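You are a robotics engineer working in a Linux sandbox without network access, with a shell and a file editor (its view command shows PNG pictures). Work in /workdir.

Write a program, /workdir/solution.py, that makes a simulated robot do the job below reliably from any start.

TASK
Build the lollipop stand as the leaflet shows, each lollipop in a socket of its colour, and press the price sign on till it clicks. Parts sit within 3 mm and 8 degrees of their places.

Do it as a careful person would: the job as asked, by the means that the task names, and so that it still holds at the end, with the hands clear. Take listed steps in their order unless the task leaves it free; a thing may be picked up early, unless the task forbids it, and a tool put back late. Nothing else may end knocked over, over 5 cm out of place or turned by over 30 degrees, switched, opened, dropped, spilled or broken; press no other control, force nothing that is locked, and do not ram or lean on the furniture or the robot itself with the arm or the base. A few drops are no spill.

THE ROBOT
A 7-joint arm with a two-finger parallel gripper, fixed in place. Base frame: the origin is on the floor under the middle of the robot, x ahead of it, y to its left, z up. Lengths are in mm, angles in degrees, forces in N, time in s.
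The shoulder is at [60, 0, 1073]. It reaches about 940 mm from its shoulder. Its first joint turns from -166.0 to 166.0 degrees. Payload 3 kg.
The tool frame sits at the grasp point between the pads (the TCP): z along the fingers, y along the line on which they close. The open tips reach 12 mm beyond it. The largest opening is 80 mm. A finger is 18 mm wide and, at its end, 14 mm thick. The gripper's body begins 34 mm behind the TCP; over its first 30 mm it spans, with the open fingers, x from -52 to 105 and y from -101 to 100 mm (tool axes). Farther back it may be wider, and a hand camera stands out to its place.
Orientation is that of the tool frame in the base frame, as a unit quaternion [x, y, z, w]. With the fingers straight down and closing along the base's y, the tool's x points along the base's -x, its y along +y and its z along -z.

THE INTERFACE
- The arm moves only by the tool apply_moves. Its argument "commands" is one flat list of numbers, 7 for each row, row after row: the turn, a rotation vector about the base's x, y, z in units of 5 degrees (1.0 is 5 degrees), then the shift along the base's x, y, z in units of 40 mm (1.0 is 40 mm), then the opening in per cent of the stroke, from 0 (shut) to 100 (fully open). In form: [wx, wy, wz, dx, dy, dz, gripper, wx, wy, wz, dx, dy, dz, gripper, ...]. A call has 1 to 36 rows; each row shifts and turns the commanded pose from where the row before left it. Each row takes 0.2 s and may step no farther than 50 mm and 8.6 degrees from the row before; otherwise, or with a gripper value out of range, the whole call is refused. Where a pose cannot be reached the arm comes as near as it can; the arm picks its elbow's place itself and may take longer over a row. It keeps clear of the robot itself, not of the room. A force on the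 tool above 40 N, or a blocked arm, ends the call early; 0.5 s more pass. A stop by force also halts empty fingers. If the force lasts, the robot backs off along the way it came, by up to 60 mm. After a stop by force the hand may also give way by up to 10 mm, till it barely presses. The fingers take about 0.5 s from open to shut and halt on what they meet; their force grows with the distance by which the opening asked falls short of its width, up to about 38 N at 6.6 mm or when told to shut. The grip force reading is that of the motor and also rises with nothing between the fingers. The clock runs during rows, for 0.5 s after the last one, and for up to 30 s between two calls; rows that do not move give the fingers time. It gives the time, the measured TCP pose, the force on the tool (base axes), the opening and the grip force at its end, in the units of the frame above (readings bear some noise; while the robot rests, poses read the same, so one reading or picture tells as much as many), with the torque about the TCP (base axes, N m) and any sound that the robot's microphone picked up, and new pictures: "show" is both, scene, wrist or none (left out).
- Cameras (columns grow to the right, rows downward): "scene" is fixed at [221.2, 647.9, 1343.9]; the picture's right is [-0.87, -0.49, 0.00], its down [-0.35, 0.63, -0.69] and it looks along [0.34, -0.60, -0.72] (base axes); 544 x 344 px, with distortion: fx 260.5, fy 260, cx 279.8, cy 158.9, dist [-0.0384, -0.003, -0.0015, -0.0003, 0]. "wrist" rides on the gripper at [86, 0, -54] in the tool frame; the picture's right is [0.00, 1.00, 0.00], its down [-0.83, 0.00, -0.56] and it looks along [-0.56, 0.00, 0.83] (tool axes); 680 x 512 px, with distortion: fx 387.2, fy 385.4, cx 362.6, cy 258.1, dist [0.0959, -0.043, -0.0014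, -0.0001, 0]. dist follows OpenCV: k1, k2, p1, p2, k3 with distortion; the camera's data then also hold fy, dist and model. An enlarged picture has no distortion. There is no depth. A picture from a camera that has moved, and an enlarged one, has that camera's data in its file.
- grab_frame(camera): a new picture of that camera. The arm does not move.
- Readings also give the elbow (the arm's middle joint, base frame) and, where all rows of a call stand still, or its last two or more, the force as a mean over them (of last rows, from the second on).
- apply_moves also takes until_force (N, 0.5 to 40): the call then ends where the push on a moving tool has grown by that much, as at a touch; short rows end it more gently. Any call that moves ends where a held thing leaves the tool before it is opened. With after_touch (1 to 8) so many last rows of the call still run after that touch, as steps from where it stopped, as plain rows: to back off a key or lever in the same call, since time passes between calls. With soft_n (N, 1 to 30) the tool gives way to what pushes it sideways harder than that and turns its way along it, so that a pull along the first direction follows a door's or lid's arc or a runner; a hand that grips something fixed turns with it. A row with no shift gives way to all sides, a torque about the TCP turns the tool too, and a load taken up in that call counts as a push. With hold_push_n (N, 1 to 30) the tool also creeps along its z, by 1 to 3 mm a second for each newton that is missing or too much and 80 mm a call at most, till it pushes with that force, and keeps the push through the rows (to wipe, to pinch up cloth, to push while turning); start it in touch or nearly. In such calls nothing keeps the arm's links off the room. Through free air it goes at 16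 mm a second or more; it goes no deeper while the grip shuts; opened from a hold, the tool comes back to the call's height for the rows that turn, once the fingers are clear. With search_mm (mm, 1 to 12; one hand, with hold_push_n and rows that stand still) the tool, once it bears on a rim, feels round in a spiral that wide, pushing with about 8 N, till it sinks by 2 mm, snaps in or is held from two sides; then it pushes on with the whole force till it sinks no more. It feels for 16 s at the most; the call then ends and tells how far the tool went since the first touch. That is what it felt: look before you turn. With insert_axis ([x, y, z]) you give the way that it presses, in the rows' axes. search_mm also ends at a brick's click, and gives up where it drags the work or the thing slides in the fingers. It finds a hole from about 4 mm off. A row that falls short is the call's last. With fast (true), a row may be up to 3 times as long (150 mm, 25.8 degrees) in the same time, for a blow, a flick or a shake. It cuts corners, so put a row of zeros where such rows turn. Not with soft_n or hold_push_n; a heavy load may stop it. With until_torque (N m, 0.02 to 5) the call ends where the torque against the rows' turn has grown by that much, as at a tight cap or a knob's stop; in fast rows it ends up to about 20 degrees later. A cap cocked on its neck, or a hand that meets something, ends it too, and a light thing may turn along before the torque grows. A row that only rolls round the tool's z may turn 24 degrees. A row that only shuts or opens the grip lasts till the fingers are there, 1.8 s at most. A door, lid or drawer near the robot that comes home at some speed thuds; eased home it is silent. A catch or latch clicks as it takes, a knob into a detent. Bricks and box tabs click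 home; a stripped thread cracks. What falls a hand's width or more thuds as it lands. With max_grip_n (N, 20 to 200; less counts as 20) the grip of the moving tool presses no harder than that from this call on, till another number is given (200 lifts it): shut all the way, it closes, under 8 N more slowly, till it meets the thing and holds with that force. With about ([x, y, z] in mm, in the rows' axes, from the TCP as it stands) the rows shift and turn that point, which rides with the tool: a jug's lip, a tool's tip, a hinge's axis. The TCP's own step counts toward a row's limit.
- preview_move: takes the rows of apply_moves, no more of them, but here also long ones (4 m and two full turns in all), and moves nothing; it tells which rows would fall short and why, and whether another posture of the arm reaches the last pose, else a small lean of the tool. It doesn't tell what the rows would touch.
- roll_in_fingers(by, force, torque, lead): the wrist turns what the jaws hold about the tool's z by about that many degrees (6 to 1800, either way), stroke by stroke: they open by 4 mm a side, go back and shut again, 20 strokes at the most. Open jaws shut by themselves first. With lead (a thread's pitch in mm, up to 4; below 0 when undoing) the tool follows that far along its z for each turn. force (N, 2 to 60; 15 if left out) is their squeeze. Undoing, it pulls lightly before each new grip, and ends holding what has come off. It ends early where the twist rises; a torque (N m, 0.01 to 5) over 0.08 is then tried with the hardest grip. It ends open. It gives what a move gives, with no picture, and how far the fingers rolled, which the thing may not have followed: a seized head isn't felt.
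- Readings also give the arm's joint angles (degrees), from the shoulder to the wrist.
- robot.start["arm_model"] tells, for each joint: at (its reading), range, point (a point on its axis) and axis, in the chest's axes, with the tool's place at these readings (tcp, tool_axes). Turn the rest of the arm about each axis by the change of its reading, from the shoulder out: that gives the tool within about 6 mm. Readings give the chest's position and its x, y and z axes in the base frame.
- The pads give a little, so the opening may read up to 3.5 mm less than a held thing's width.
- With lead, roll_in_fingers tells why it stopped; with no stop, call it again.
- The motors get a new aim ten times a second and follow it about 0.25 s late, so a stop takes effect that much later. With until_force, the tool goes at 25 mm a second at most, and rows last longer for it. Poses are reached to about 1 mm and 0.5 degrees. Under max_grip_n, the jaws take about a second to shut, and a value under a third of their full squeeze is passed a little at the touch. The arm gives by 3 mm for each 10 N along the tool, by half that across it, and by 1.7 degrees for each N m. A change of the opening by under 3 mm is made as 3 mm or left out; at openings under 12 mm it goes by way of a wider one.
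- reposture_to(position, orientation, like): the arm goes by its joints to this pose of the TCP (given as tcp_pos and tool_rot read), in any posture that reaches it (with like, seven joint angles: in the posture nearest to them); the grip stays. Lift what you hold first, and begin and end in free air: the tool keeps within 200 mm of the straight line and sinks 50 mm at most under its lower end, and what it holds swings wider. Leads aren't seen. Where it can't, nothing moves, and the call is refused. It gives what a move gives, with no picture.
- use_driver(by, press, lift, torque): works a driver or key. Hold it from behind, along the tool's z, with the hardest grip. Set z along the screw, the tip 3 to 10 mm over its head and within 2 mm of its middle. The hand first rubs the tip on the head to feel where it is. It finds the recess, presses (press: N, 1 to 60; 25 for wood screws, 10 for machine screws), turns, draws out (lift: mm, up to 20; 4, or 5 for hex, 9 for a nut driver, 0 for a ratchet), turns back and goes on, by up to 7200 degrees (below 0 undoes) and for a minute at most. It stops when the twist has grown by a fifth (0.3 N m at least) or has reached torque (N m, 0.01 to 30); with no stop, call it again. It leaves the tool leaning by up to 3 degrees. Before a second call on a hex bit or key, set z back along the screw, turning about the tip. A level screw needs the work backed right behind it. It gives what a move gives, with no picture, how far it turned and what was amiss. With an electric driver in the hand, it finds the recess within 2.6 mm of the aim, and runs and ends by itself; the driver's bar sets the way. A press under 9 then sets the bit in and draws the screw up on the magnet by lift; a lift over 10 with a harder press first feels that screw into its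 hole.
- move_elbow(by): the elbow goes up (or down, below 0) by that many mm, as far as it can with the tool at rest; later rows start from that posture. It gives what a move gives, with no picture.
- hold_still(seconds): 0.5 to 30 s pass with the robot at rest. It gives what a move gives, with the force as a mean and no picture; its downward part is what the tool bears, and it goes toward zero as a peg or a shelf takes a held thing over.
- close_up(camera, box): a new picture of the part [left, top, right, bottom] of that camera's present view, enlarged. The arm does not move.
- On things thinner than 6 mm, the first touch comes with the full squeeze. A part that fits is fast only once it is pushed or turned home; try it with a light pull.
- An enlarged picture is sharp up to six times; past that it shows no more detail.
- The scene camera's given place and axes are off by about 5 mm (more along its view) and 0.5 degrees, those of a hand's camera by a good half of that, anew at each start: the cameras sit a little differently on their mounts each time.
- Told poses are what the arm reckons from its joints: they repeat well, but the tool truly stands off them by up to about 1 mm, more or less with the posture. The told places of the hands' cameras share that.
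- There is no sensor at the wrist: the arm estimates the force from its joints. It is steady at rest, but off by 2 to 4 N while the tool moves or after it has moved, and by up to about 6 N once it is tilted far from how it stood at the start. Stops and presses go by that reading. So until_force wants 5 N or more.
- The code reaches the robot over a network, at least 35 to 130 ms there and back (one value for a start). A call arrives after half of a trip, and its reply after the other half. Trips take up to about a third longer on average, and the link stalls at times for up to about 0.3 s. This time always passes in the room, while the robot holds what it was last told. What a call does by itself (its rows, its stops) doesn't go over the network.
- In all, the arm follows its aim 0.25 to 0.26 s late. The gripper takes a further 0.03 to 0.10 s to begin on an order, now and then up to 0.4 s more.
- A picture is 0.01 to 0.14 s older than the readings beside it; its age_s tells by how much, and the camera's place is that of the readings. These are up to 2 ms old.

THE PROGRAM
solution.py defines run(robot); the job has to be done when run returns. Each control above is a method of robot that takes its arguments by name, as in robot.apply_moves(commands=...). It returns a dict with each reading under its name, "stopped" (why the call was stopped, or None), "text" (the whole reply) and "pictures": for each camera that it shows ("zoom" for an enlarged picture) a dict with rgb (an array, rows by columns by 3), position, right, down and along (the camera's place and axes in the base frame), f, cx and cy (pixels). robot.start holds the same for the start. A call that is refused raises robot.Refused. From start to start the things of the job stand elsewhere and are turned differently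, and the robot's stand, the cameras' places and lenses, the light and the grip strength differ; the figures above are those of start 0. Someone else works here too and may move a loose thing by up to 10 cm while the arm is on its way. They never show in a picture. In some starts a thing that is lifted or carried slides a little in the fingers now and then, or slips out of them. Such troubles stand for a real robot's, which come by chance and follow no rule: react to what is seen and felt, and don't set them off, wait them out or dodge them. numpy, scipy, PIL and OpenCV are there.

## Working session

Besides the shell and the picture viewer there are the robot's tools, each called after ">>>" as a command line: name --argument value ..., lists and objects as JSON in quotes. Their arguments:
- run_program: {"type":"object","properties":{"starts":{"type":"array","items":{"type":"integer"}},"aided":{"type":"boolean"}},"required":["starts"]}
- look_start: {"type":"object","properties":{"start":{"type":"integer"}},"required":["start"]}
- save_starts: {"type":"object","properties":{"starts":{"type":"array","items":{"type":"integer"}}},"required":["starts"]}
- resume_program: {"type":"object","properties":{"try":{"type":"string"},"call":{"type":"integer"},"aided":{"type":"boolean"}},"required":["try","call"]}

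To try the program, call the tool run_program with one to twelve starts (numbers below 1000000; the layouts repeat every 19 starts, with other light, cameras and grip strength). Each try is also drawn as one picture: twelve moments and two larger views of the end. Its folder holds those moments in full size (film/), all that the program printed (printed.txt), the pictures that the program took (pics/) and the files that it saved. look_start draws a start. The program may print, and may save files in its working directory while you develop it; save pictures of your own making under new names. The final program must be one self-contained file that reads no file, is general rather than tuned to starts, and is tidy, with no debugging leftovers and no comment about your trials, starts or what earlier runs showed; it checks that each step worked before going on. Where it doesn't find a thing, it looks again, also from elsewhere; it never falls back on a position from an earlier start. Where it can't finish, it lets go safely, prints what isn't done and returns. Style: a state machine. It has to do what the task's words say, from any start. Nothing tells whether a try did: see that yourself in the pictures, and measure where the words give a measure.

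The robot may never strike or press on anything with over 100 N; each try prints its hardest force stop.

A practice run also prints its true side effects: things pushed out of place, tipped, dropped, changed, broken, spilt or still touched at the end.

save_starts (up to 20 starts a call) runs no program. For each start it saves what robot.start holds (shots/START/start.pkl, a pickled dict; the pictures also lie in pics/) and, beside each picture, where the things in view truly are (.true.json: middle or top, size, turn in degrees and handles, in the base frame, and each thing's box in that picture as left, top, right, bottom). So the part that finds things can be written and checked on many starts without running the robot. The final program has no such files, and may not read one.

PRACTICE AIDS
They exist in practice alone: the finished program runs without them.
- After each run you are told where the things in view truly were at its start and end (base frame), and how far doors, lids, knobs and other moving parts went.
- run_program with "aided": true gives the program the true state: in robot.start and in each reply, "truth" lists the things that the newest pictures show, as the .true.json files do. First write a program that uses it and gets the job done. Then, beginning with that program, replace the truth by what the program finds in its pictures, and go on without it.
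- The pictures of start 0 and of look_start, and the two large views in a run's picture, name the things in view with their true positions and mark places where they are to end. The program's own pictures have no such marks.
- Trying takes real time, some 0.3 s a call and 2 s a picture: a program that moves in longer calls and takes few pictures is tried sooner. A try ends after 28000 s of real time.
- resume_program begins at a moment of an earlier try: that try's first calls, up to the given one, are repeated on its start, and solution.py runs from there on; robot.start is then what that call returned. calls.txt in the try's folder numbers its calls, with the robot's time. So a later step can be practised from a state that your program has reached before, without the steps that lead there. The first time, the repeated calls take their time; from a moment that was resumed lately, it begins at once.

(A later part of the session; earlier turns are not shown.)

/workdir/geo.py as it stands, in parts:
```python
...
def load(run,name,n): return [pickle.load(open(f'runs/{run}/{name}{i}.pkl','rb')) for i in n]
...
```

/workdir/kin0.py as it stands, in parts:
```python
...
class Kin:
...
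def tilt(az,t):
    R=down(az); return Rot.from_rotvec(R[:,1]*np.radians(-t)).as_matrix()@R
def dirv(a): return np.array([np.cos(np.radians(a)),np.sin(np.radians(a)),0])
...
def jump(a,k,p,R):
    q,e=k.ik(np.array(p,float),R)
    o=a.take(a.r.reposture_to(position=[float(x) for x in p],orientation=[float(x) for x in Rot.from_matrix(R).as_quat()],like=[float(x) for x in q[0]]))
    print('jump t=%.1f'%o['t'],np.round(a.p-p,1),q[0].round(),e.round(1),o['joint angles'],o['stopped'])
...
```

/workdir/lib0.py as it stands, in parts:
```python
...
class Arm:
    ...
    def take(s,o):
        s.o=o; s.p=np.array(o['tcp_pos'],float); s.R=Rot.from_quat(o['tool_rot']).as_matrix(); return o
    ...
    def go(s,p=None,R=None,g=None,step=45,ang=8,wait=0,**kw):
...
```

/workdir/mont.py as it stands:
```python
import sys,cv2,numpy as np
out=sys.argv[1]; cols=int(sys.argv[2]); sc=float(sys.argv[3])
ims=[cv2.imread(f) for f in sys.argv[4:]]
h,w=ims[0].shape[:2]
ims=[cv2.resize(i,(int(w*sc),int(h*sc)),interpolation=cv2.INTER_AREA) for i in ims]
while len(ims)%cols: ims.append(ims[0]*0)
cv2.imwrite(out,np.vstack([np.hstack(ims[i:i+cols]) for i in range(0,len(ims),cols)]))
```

View /workdir/tmp/a.png

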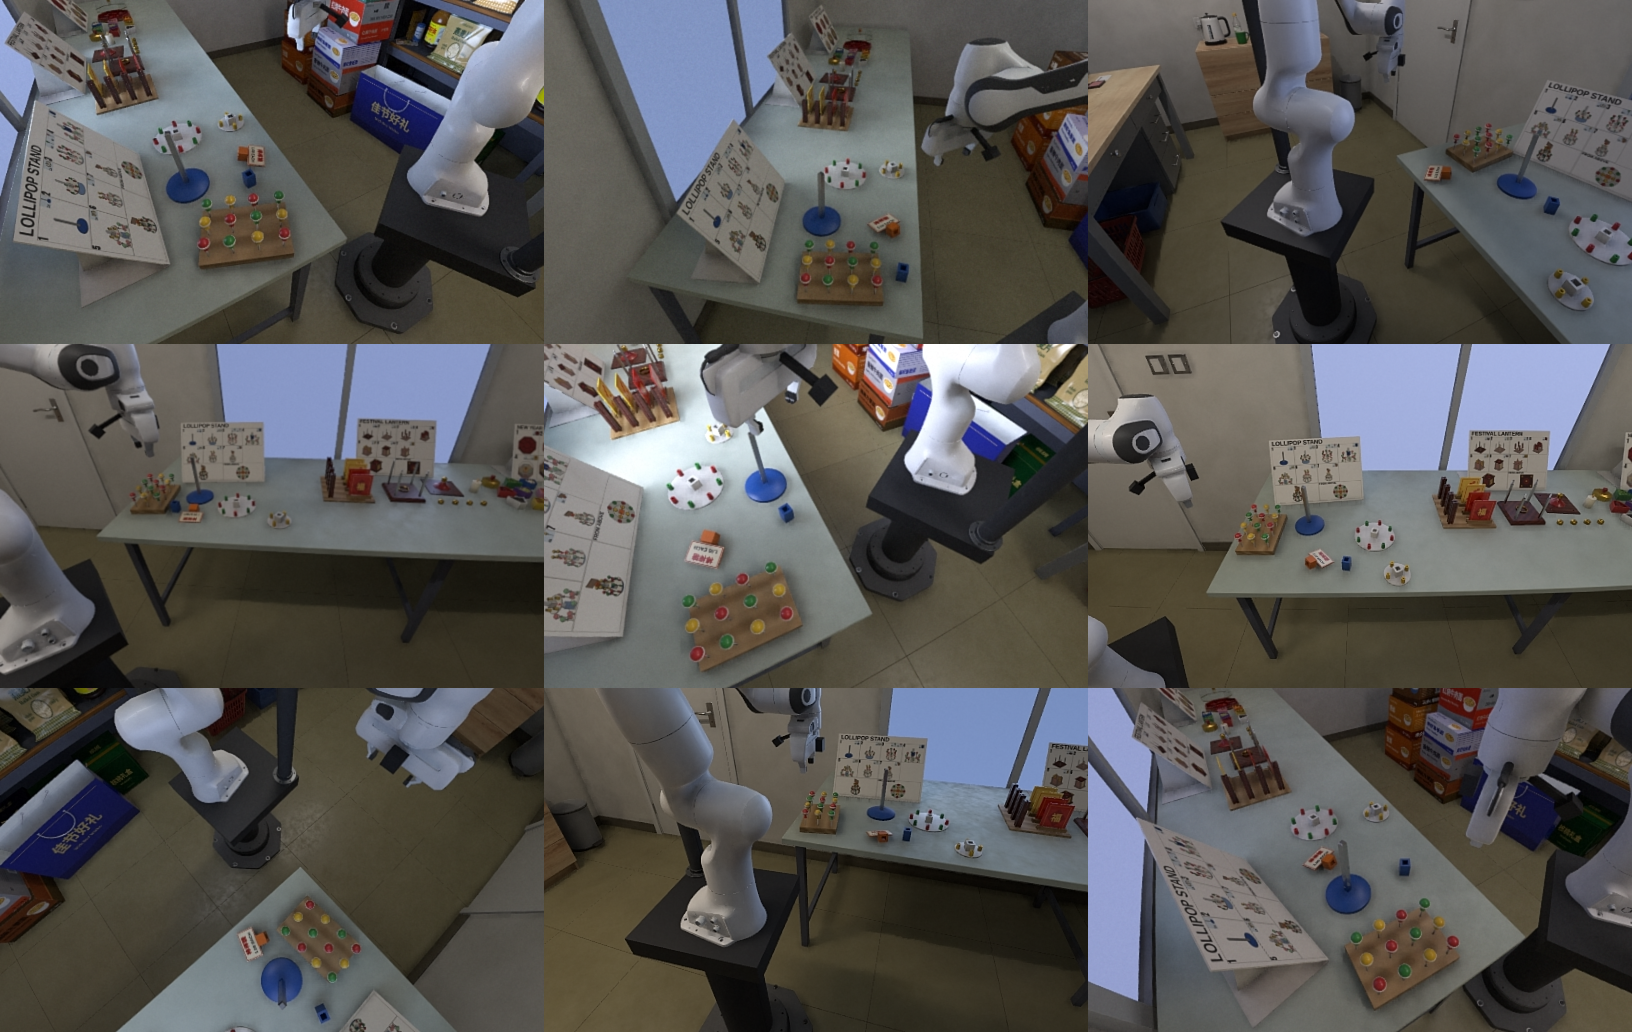

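View /workdir/tmp/b.png

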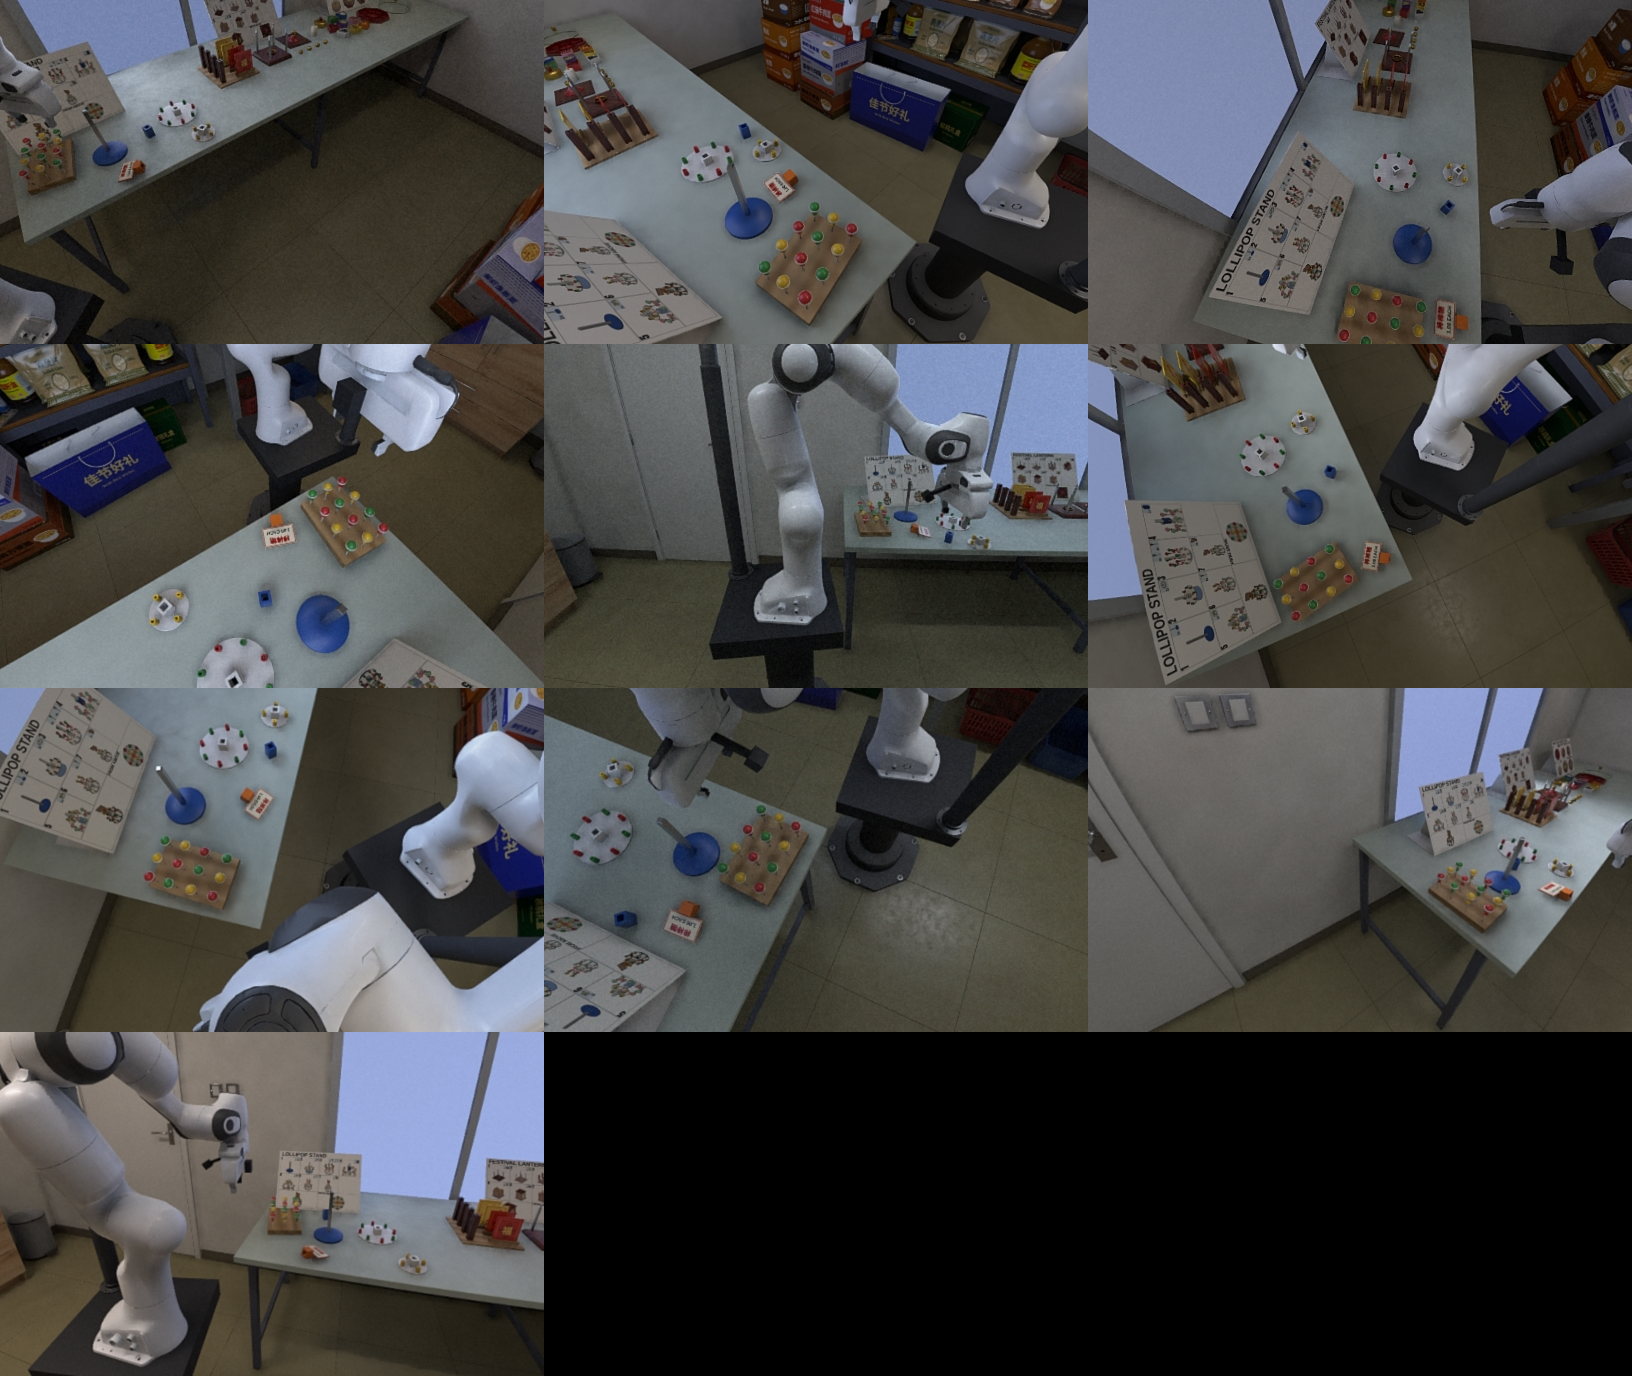

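```bash
cd /workdir && r=runs/006_start2; python mont.py tmp/a.png 3 0.8 $r/fing100_a.png $r/fing60_a.png $r/fing25_a.png $r/fing100_b.png $r/fing60_b.png $r/fing25_b.png; r=runs/008_start2; ls $r/*.png | xargs -n1 basename | tr '\n' ' '; python mont.py tmp/b.png 3 0.8 $r/L_g.png $r/L_l.png $r/L_h.png $r/lol_a.png $r/lol_b.png $r/lol_c.png $r/sp_a.png $r/sp_b.png $r/S_h.png; cat runs/008_start2/solution.py | sed -n '/^def run/,$p'
```

```text
L_d.png L_e.png L_g.png L_h.png L_hs.png L_is.png L_l.png L_ls.png S_d.png S_e.png S_g.png S_h.png S_hs.png S_is.png S_l.png S_ls.png end.png film.png lol_a.png lol_b.png lol_c.png lol_cs.png lol_d.png sp_a.png sp_b.png def run(robot):
    a=Arm(robot); k=Kin(robot.start)
    F=np.array([630,333,740.]); fy=-5
    def wheel(name,W,wy,Rr,az,az2,t,seat):
        R=tilt(az,t); g=W-Rr*dirv(az)+21.5*Z
        jump(a,k,[g[0],g[1],1050],R); a.go(g+60*Z,R,g=45); a.go(g,R,step=15); a.go(g,R,wait=1)
        a.go(g=0); say(a,'grip'); a.pic(name+'_g')
        a.go(g+10*Z,R,step=5,wait=2); a.pic(name+'_l'); zoomat(a,name+'_ls',W+20*Z,5,'scene')
        a.go([g[0],g[1],990],R,step=30)
        R2=tilt(az2,t); h=F-Rr*dirv(az2)+(21.5+205+30)*Z
        a.go(h,R2,step=30,wait=2); a.pic(name+'_h'); say(a,'hover')
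        a.go(h-25*Z,R2,wait=1); zoomat(a,name+'_hs',F+205*Z,5,'scene')
        a.go(h-60*Z,R2,step=5,until_force=8); say(a,'in');zoomat(a,name+'_is',F+190*Z,5,'scene')
        a.go([h[0],h[1],740+21.5+seat-6],R2,step=5,until_force=8); say(a,'down'); a.pic(name+'_d')
        a.go(g=35); say(a,'open')
        a.go(a.p-30*R2[:,2],R2); a.go([a.p[0],a.p[1],1050],R2); a.pic(name+'_e')
    wheel('L',np.array([841,165,740.]),-130,72,5,40,25,15)
    # lollipop
    B=np.array([407,460,821.5]); R=down(50)
    jump(a,k,[B[0],B[1],1050],R); a.go(B+50*Z,R,g=55); a.go(B,R,step=15); a.go(B,R,wait=1); a.go(g=0); say(a,'lolli')
    a.go(B+40*Z,R,step=10); a.go(B+130*Z,R,wait=1); a.pic('lol_a'); zoomat(a,'lol_b',a.p-35*Z,2.2)
    S=F+72*dirv(175)+(15+25)*Z; R=down(-5+180+180)
    a.go(S+140*Z,R); a.go(S+86*Z,R,wait=1); zoomat(a,'lol_c',S+5*Z,4); zoomat(a,'lol_cs',S+100*Z,2.5,'scene')
    a.go(S+50*Z,R,step=3,until_force=6); say(a,'insert'); zoomat(a,'lol_d',S+5*Z,4)
    a.go(g=50); a.go([a.p[0],a.p[1],1050],R)
    # spacer
    P=np.array([718,243,785.+3]); R=down(-3)
    jump(a,k,[P[0],P[1],1050],R); a.go(P+50*Z,R,g=70); a.go(P,R,step=15); a.go(P,R,wait=1); a.go(g=0); say(a,'spacer')
    a.go([P[0],P[1],1010],R,wait=1); zoomat(a,'sp_a',a.p-20*Z,3); R=down(-5)
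    a.go(F+263*Z,R); a.go(F+263*Z,R,wait=1); zoomat(a,'sp_b',a.p-30*Z,2.5)
    a.go(F+160*Z,R,step=5,until_force=8); say(a,'spacer down')
    a.go(g=60); say(a,'released'); a.go(a.p+100*Z); say(a,'up')
    wheel('S',np.array([725,-27,740.]),129,38,39,-5,31,15+35+45)
    zoomat(a,'end',F+100*Z,2.5,'scene')
```

View /workdir/tmp/a.png

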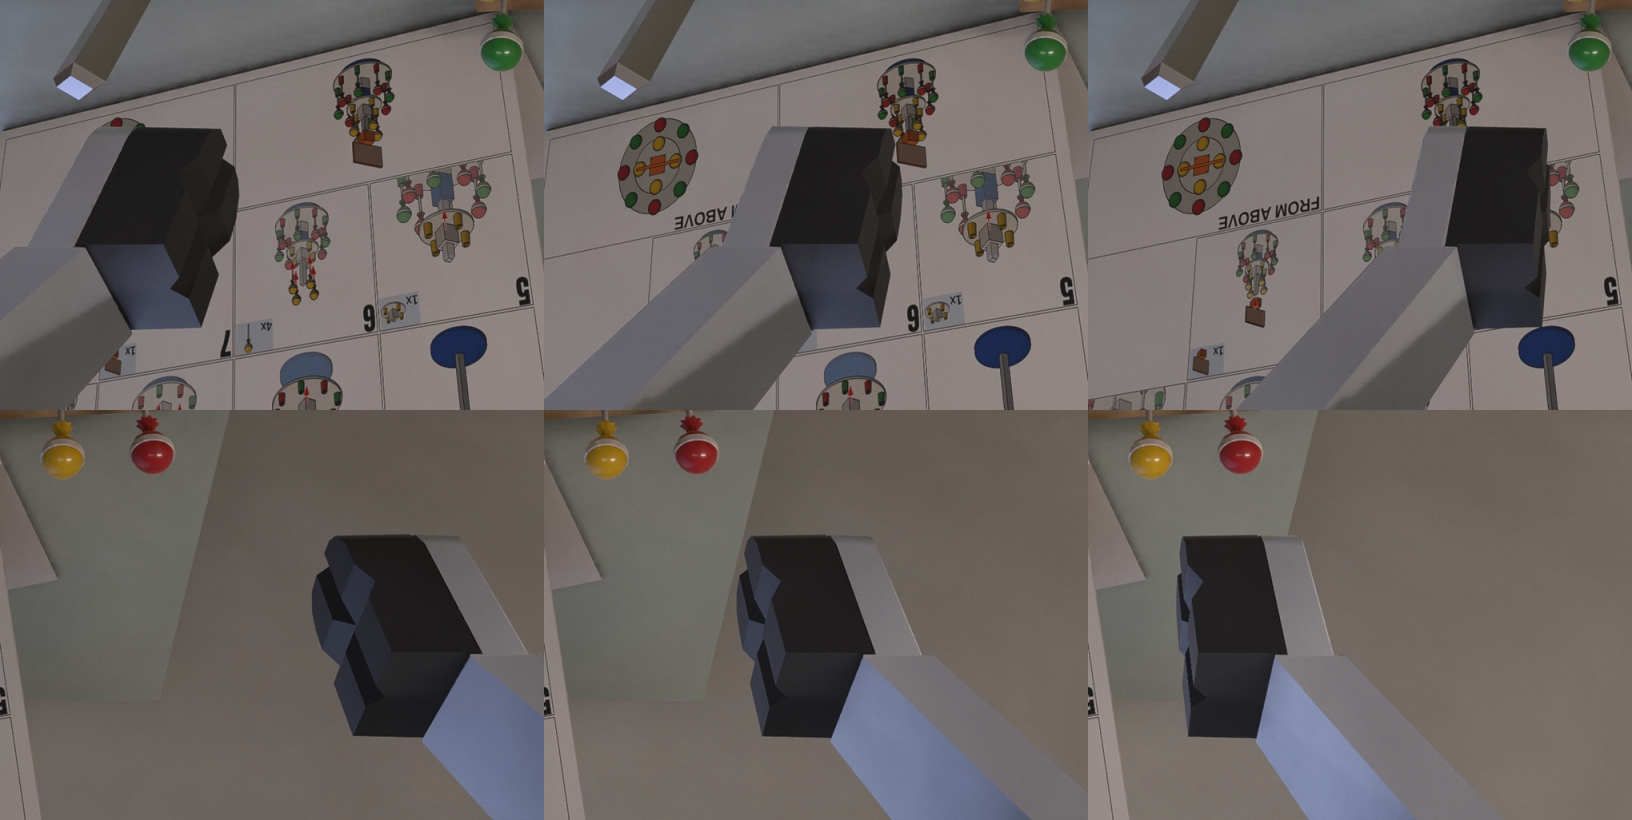

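View /workdir/tmp/b.png

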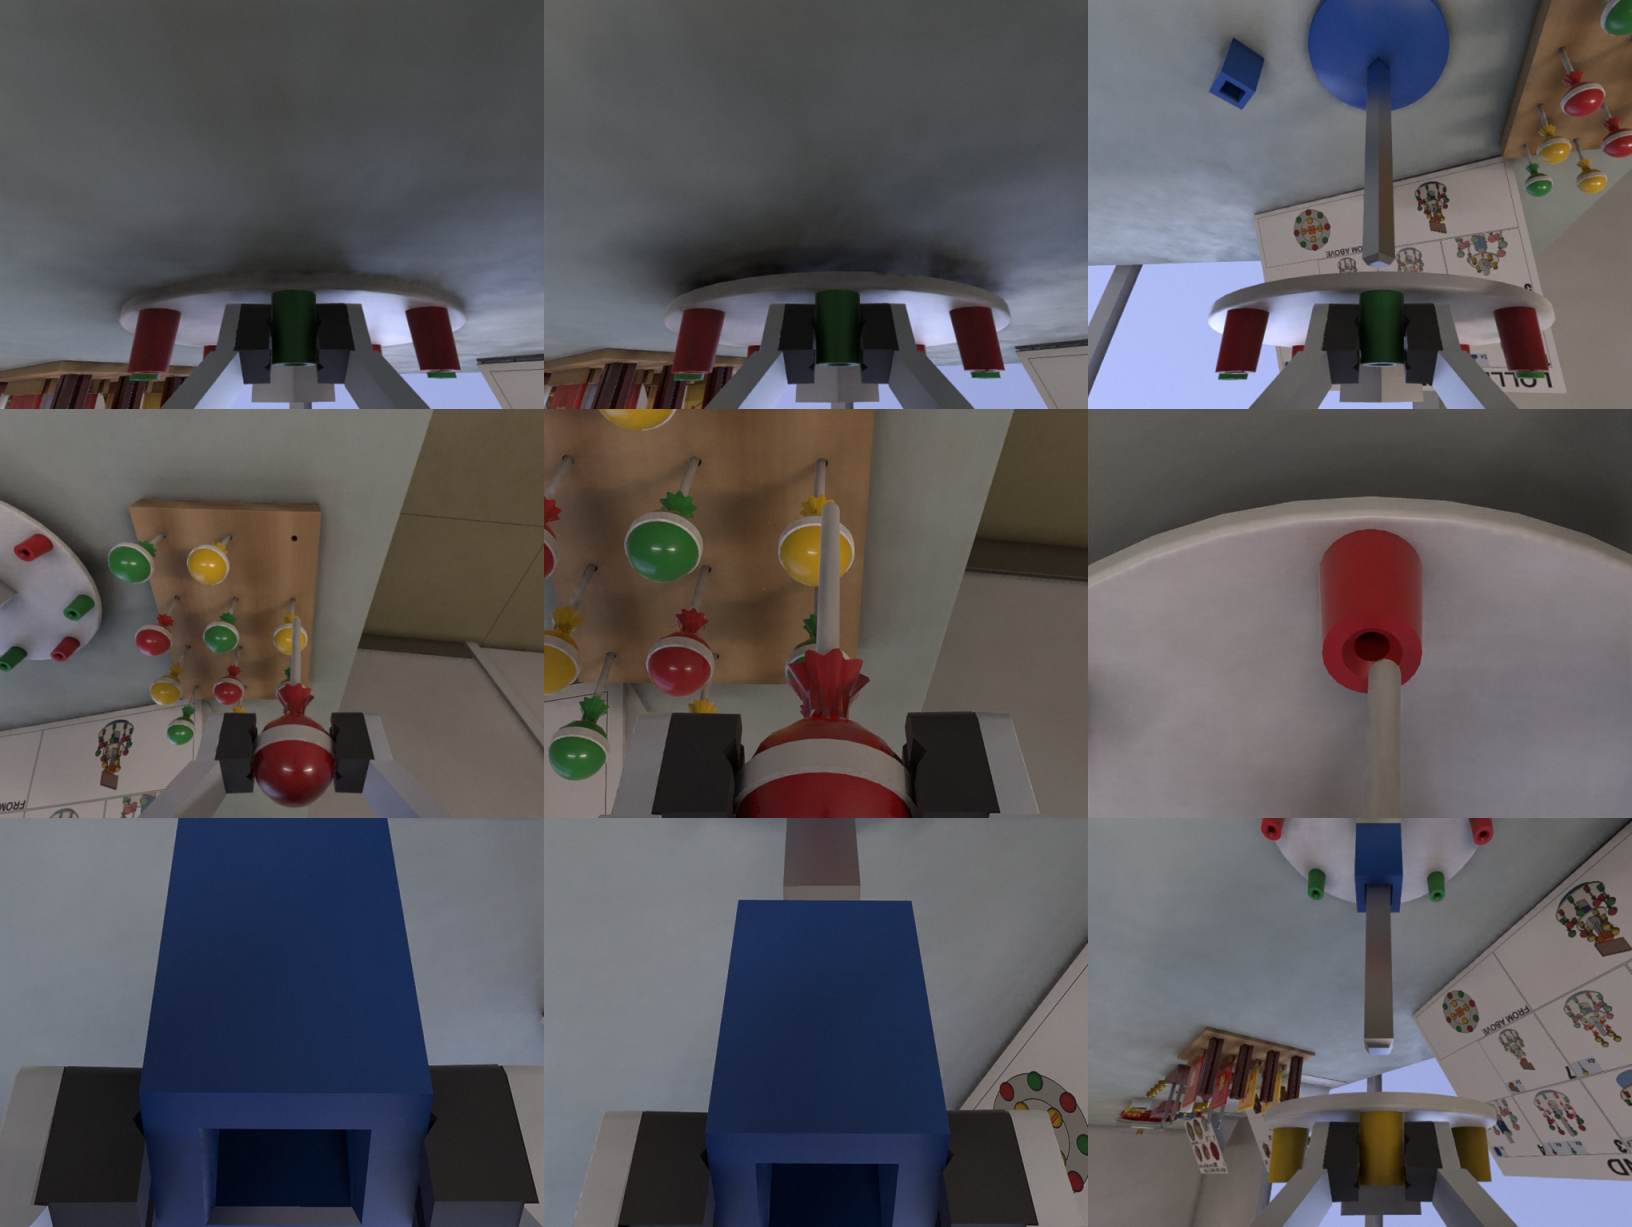

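```bash
cd /workdir && r=runs/009_start2; ls $r/*.png | xargs -n1 basename | tr '\n' ' '; cat $r/solution.py | sed -n '/^def run/,$p'; python mont.py tmp/a.png 3 0.75 $r/s_*.png runs/006_start2/sign{0,1,3}.png runs/006_start2/top{0,2}.png runs/006_start2/ball{0,2}.png; python - <<'E'
import pickle
d=pickle.load(open('shots/2/start.pkl','rb')); print(d['arm_model'])
E
```

```text
film.png foot_l.png s_a.png s_b.png s_c.png s_cs.png s_ds.png s_es.png s_f.png s_g.png s_hs.png s_i.png def run(robot):
    a=Arm(robot); k=Kin(robot.start)
    F=np.array([630,333,740.]); fy=-5
    R=down(-5)
    jump(a,k,F+300*Z,R); a.go(F+190*Z,R,g=50,step=20); a.go(F+190*Z,R,wait=1); a.go(g=0); say(a,'foot'); a.go(F+200*Z,R,step=5,wait=2); say(a,'lifted')
    a.pic('foot_l')
    F=F+[-40,-70,0]
    a.go(F+200*Z,R,step=15); a.go(F+185*Z,R,step=3,until_force=6); say(a,'down'); a.go(g=50); a.go(F+300*Z,R)
    u=np.array([-0.970,0.033,-0.24]); w=np.array([-.035,-.999,0]); n=np.cross(u,w); O=np.array([411.7,306.6,762.5])
    S=np.column_stack([w,n,u]); g=O+18*u+4*n
    R=tilt(-2,33)
    jump(a,k,[g[0],g[1],1000],R); a.go(g-50*R[:,2],R,g=60); a.pic('s_a'); a.go(g,R,step=10,until_force=8); a.go(g,R,wait=1); a.go(g=0); say(a,'grip')
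    a.go([g[0],g[1],1020],R,wait=1); a.pic('s_b')
    for yaw in (-5,85,175,265):
        S2=Rot.from_euler('z',yaw,degrees=True).as_matrix(); R2=S2@S.T@R; p2=F+205*Z+S2@[0,4,18]
        print(yaw,R2[:,2].round(2),[x.round() for x in k.ik(p2,R2)],[x.round() for x in k.ik(p2+50*Z,R2)])
    S2=Rot.from_euler('z',175,degrees=True).as_matrix(); R2=S2@S.T@R; p2=F+205*Z+S2@[0,4,18]
    jump(a,k,p2+80*Z,R2); a.go(p2+20*Z,R2,step=20); a.go(p2+20*Z,R2,wait=1); a.pic('s_c'); zoomat(a,'s_cs',F+230*Z,4,'scene')
    a.go(p2-12*Z,R2,step=3,until_force=6); say(a,'set'); zoomat(a,'s_ds',F+230*Z,4,'scene')
    a.go(g=55); say(a,'open'); a.go(a.p-50*R2[:,2],R2); a.go(a.p+100*Z,R2); zoomat(a,'s_es',F+230*Z,4,'scene')
    R=down(85)
    jump(a,k,F+350*Z,R); a.pic('s_f'); a.go(F+262*Z,R,g=40,step=15); a.go(g=0); say(a,'plate'); a.pic('s_g')
    for f in (8,15,22,30):
        a.go(a.p-20*Z,R,step=2,until_force=f); say(a,'press%d'%f)
        if 'click' in a.o['text']: break
    print(a.o.keys())
    zoomat(a,'s_hs',F+230*Z,4,'scene')
    a.go(g=40); a.go(F+350*Z,R); a.pic('s_i')
{'at': [83.21, 1.24, 0.32, 127.33, -0.04, 51.38, 83.55], 'range': [[-164.0, 164.0], [-99.0, 99.0], [-164.0, 164.0], [6.0, 174.0], [-164.0, 164.0], [-33.0, 179.0], [-209.0, 119.0]], 'point': [[60.0, 0.0, 0.0], [60.0, 0.0, 0.0], [60.8, 6.8, 315.9], [70.1, 88.8, 314.1], [109.7, 438.2, 139.2], [109.7, 438.2, 139.2], [119.7, 525.7, 32.2]], 'axis': [[0.0, 0.0, 1.0], [-0.993, 0.1182, 0.0], [0.0026, 0.0216, 0.9998], [-0.9936, 0.1127, 0.0001], [0.0881, 0.7768, -0.6236], [-0.9937, 0.1123, -0.0004], [0.0005, 0.0007, -1.0]], 'slides': [False, False, False, False, False, False, False], 'tcp': [119.7, 525.8, -67.8], 'tool_axes': [[-1.0, -0.0001, -0.0005], [-0.0001, 1.0, 0.0007], [0.0005, 0.0007, -1.0]]}
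```

View /workdir/tmp/a.png

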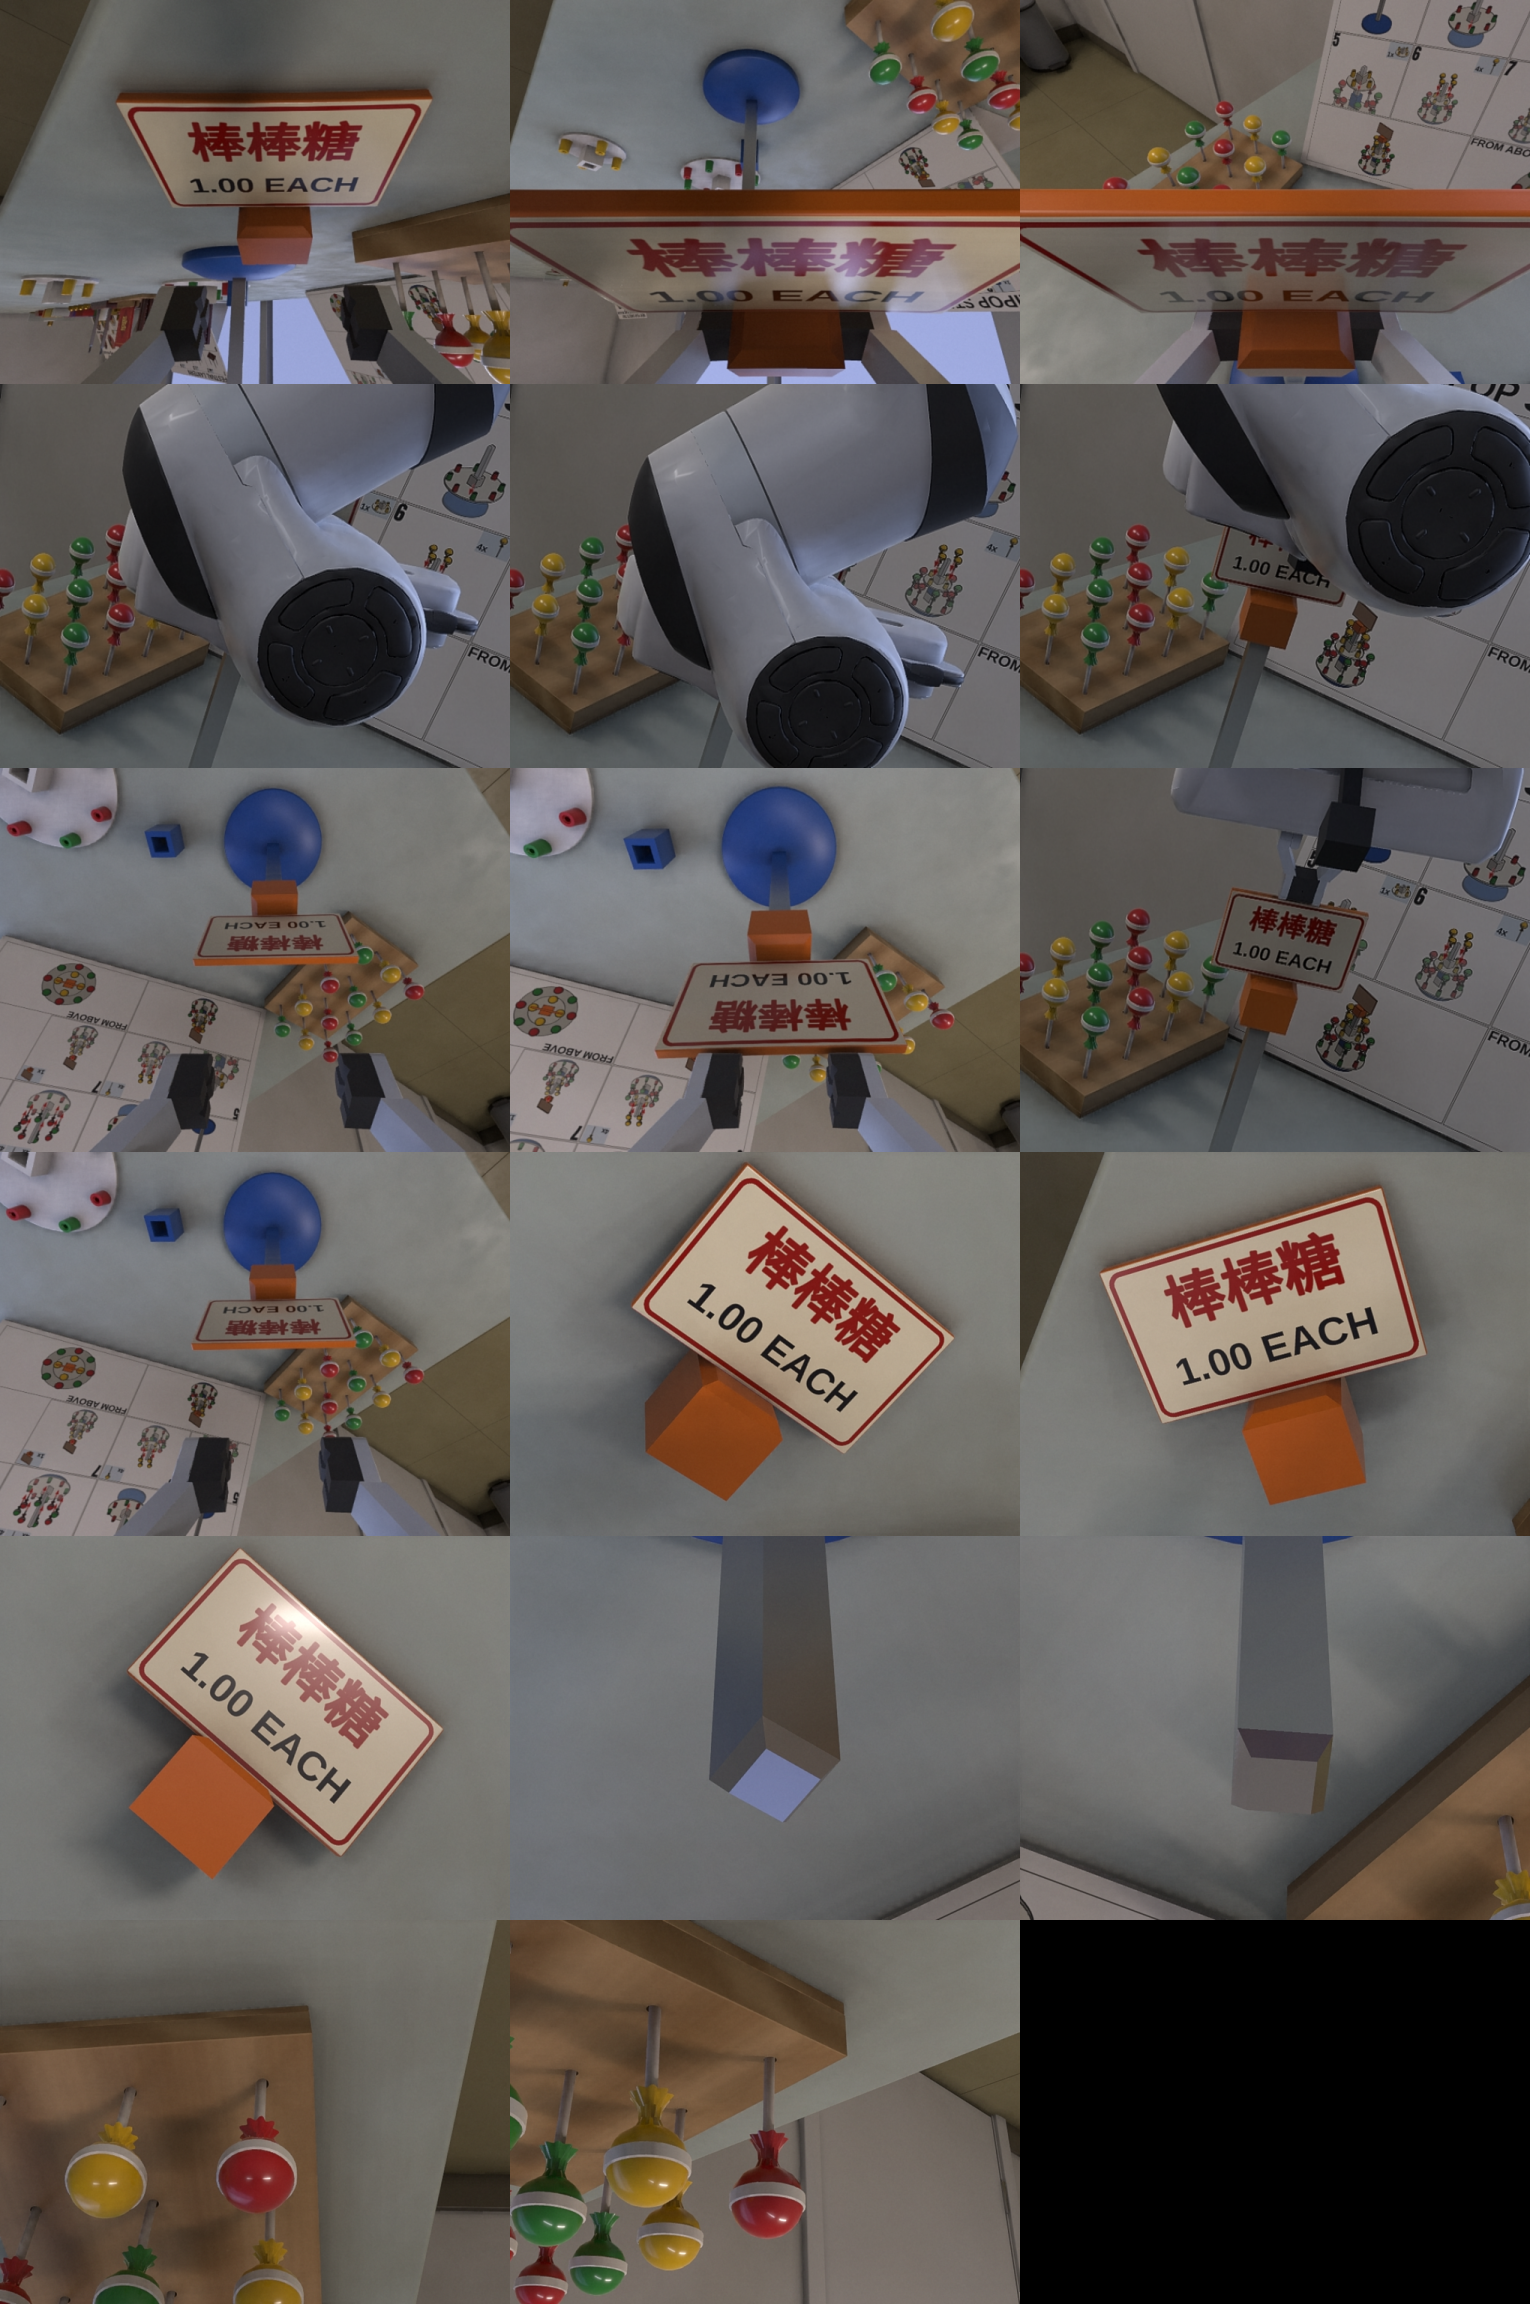

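```bash
cd /workdir && cat lib0.py kin0.py > solution.py && cat >> solution.py <<'E'

def run(robot):
    a=Arm(robot); k=Kin(robot.start); S=np.array([60,0,0.])
    import builtins
    pr=builtins.print; globals()['print']=lambda *x,**y:None
    a.go([a.p[0],a.p[1],1150],a.R)
    foot=None
    def seen(o):
        for t in o.get('truth',[]) or []:
            if isinstance(t,dict) and t.get('name')=='lollipop stand foot': return np.array(t['centre'])
    for i,az in enumerate((105,75,45,15,-15)):
        jump(a,k,S+430*dirv(az)+1210*Z,tilt(az,-7))
        o=robot.grab_frame(camera='wrist'); a.take(o)
        pickle.dump(dict(o['pictures']['wrist'],tcp=a.p,R=a.R,width=o['gripper_width'],truth=o.get('truth')),open(f'sv{i}.pkl','wb'))
        tr=o.get('truth'); tr=tr.get('things',tr) if isinstance(tr,dict) else tr
        f=seen(dict(truth=tr)); foot=f if f is not None else foot
    az=np.degrees(np.arctan2(foot[1],foot[0]-60)); r=np.hypot(foot[1],foot[0]-60)
    def pic(name,box=None):
        o=robot.grab_frame(camera='wrist') if box is None else robot.close_up(camera='wrist',box=box)
        a.take(o); pickle.dump(dict(o['pictures']['wrist' if box is None else 'zoom'],tcp=a.p,R=a.R,width=o['gripper_width']),open(name+'.pkl','wb'))
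    for i,d in enumerate((-13,13)):
        jump(a,k,S+450*dirv(az+d)+1210*Z,tilt(az,18)); pic(f'lf{i}')
    c=S+(r-40)*dirv(az-5)
    jump(a,k,c-120*dirv(az)+1120*Z,tilt(az,-25))
    pic('f80'); pic('f80a',[130,350,345,512]); pic('f80b',[380,350,595,512])
    a.go(g=15,wait=3); pic('f12',[255,350,470,512]); a.go(g=100,wait=2)
    for i,d in enumerate((-90,90,170)):
        jump(a,k,c-40*dirv(az+d)+1130*Z,tilt(az+d,-10)); pic(f'ro{i}')
    pr('ok',a.o['t'])
E
```

```text
(no output)
```

>>> run_program --starts '[0]' --aided true

```text
start 0: the program crashed; ended at 5 s after 3 calls; force stops 0; side effects: none; picture: runs/011_start0/film.png
truly, at the start (base frame, mm): lollipop stand foot middle [685.0, 361.0, 843.0], turned 47.0 degrees; large socket wheel middle [862.0, 221.0, 757.0], turned 53.0 degrees; square spacer middle [532.0, 267.0, 762.0], turned -26.0 degrees; small socket wheel middle [749.0, 63.0, 757.0], turned -32.0 degrees; strawberry lollipop middle [472.0, 427.0, 790.0], turned 127.0 degrees; apple lollipop middle [408.0, 316.0, 790.0], turned 127.0 degrees; strawberry lollipop middle [487.0, 503.0, 790.0], turned 127.0 degrees; apple lollipop middle [425.0, 392.0, 790.0], turned 127.0 degrees; strawberry lollipop middle [348.0, 399.0, 790.0], turned 127.0 degrees; apple lollipop middle [548.0, 421.0, 790.0], turned 127.0 degrees; strawberry lollipop middle [457.0, 352.0, 790.0], turned 127.0 degrees; apple lollipop middle [441.0, 470.0, 790.0], turned 127.0 degrees; mango lollipop middle [377.0, 358.0, 790.0], turned 127.0 degrees; mango lollipop middle [518.0, 461.0, 790.0], turned 127.0 degrees; mango lollipop middle [394.0, 434.0, 790.0], turned 127.0 degrees; mango lollipop middle [503.0, 385.0, 790.0], turned 127.0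 degrees
truly, at the end (base frame, mm): lollipop stand foot middle [685.0, 361.0, 843.0], turned 47.0 degrees; large socket wheel middle [862.0, 221.0, 757.0], turned 53.0 degrees; square spacer middle [532.0, 267.0, 762.0], turned -26.0 degrees; small socket wheel middle [749.0, 63.0, 757.0], turned -32.0 degrees; strawberry lollipop middle [472.0, 427.0, 790.0], turned 127.0 degrees; apple lollipop middle [408.0, 316.0, 790.0], turned 127.0 degrees; strawberry lollipop middle [487.0, 503.0, 790.0], turned 127.0 degrees; apple lollipop middle [425.0, 392.0, 790.0], turned 127.0 degrees; strawberry lollipop middle [348.0, 399.0, 790.0], turned 127.0 degrees; apple lollipop middle [548.0, 421.0, 790.0], turned 127.0 degrees; strawberry lollipop middle [457.0, 352.0, 790.0], turned 127.0 degrees; apple lollipop middle [441.0, 470.0, 790.0], turned 127.0 degrees; mango lollipop middle [377.0, 358.0, 790.0], turned 127.0 degrees; mango lollipop middle [518.0, 461.0, 790.0], turned 127.0 degrees; mango lollipop middle [394.0, 434.0, 790.0], turned 127.0 degrees; mango lollipop middle [503.0, 385.0, 790.0], turned 127.0 degrees
Traceback (most recent call last):
  File "solution.py", line 107, in run
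    o=robot.grab_frame(camera='wrist'); a.take(o)
                                        ~~~~~~^^^
  File "solution.py", line 10, in take
    s.o=o; s.p=np.array(o['tcp_pos'],float); s.R=Rot.from_quat(o['tool_rot']).as_matrix(); return o
                        ~^^^^^^^^^^^
KeyError: 'tcp_pos'
```

```bash
cd /workdir && python - <<'E'
s=open('solution.py').read()
s=s.replace("o=robot.grab_frame(camera='wrist'); a.take(o)","o=robot.grab_frame(camera='wrist')")
s=s.replace("        a.take(o); pickle","        pickle").replace("width=o['gripper_width']","width=a.o['gripper_width']")
open('solution.py','w').write(s)
E
```

```text
(no output)
```

>>> run_program --starts '[0]' --aided true

```text
start 0: the program ran to its end; ended at 36 s after 28 calls; force stops 0; side effects: none; picture: runs/012_start0/film.png
truly, at the start (base frame, mm): lollipop stand foot middle [685.0, 361.0, 843.0], turned 47.0 degrees; large socket wheel middle [862.0, 221.0, 757.0], turned 53.0 degrees; square spacer middle [532.0, 267.0, 762.0], turned -26.0 degrees; small socket wheel middle [749.0, 63.0, 757.0], turned -32.0 degrees; strawberry lollipop middle [472.0, 427.0, 790.0], turned 127.0 degrees; apple lollipop middle [408.0, 316.0, 790.0], turned 127.0 degrees; strawberry lollipop middle [487.0, 503.0, 790.0], turned 127.0 degrees; apple lollipop middle [425.0, 392.0, 790.0], turned 127.0 degrees; strawberry lollipop middle [348.0, 399.0, 790.0], turned 127.0 degrees; apple lollipop middle [548.0, 421.0, 790.0], turned 127.0 degrees; strawberry lollipop middle [457.0, 352.0, 790.0], turned 127.0 degrees; apple lollipop middle [441.0, 470.0, 790.0], turned 127.0 degrees; mango lollipop middle [377.0, 358.0, 790.0], turned 127.0 degrees; mango lollipop middle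 [518.0, 461.0, 790.0], turned 127.0 degrees; mango lollipop middle [394.0, 434.0, 790.0], turned 127.0 degrees; mango lollipop middle [503.0, 385.0, 790.0], turned 127.0 degrees
truly, at the end (base frame, mm): lollipop stand foot middle [685.0, 361.0, 843.0], turned 47.0 degrees; large socket wheel middle [862.0, 221.0, 757.0], turned 53.0 degrees; square spacer middle [532.0, 267.0, 762.0], turned -26.0 degrees; small socket wheel middle [749.0, 63.0, 757.0], turned -32.0 degrees; strawberry lollipop middle [472.0, 427.0, 790.0], turned 127.0 degrees; apple lollipop middle [408.0, 316.0, 790.0], turned 127.0 degrees; strawberry lollipop middle [487.0, 503.0, 790.0], turned 127.0 degrees; apple lollipop middle [425.0, 392.0, 790.0], turned 127.0 degrees; strawberry lollipop middle [348.0, 399.0, 790.0], turned 127.0 degrees; apple lollipop middle [548.0, 421.0, 790.0], turned 127.0 degrees; strawberry lollipop middle [457.0, 352.0, 790.0], turned 127.0 degrees; apple lollipop middle [441.0, 470.0, 790.0], turned 127.0 degrees; mango lollipop middle [377.0, 358.0, 790.0], turned 127.0 degrees; mango lollipop middle [518.0, 461.0, 790.0], turned 127.0 degrees; mango lollipop middle [394.0, 434.0, 790.0], turned 127.0 degrees; mango lollipop middle [503.0, 385.0, 790.0], turned 127.0 degrees
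ok 36.0
```

```bash
cd /workdir && cat > pk.py <<'E'
import sys,pickle,cv2,numpy as np
out=sys.argv[1]; cols=int(sys.argv[2]); sc=float(sys.argv[3])
ims=[cv2.resize(pickle.load(open(f,'rb'))['rgb'][...,::-1],None,fx=sc,fy=sc,interpolation=cv2.INTER_AREA) for f in sys.argv[4:]]
ims=[cv2.resize(i,ims[0].shape[1::-1]) for i in ims]
while len(ims)%cols: ims.append(ims[0]*0)
cv2.imwrite(out,np.vstack([np.hstack(ims[i:i+cols]) for i in range(0,len(ims),cols)]))
E
r=runs/012_start0; python pk.py tmp/a.png 4 0.6 $r/sv?.pkl $r/lf?.pkl $r/f80*.pkl $r/f12.pkl $r/ro?.pkl; python -c "
import pickle
d=pickle.load(open('$r/f80a.pkl','rb')); print({k:(v if k!='rgb' else v.shape) for k,v in d.items()})"
```

```text
{'position': array([ 525.6,  200.9, 1206. ]), 'right': array([-0.504 ,  0.8637, -0.0019]), 'down': array([0.8524, 0.4977, 0.1604]), 'along': array([ 0.1394,  0.0792, -0.9871]), 'f': 1257.8, 'cx': 734.3, 'cy': -291.8, 'age_s': 0.108, 'rgb': (513, 680, 3), 'tcp': array([ 573.9,  228.3, 1120.1]), 'R': array([[-0.78359231, -0.50424516, -0.36293237],
       [-0.45685845,  0.86355938, -0.21341404],
       [ 0.42102665, -0.00142088, -0.90704715]]), 'width': 79.9}
```

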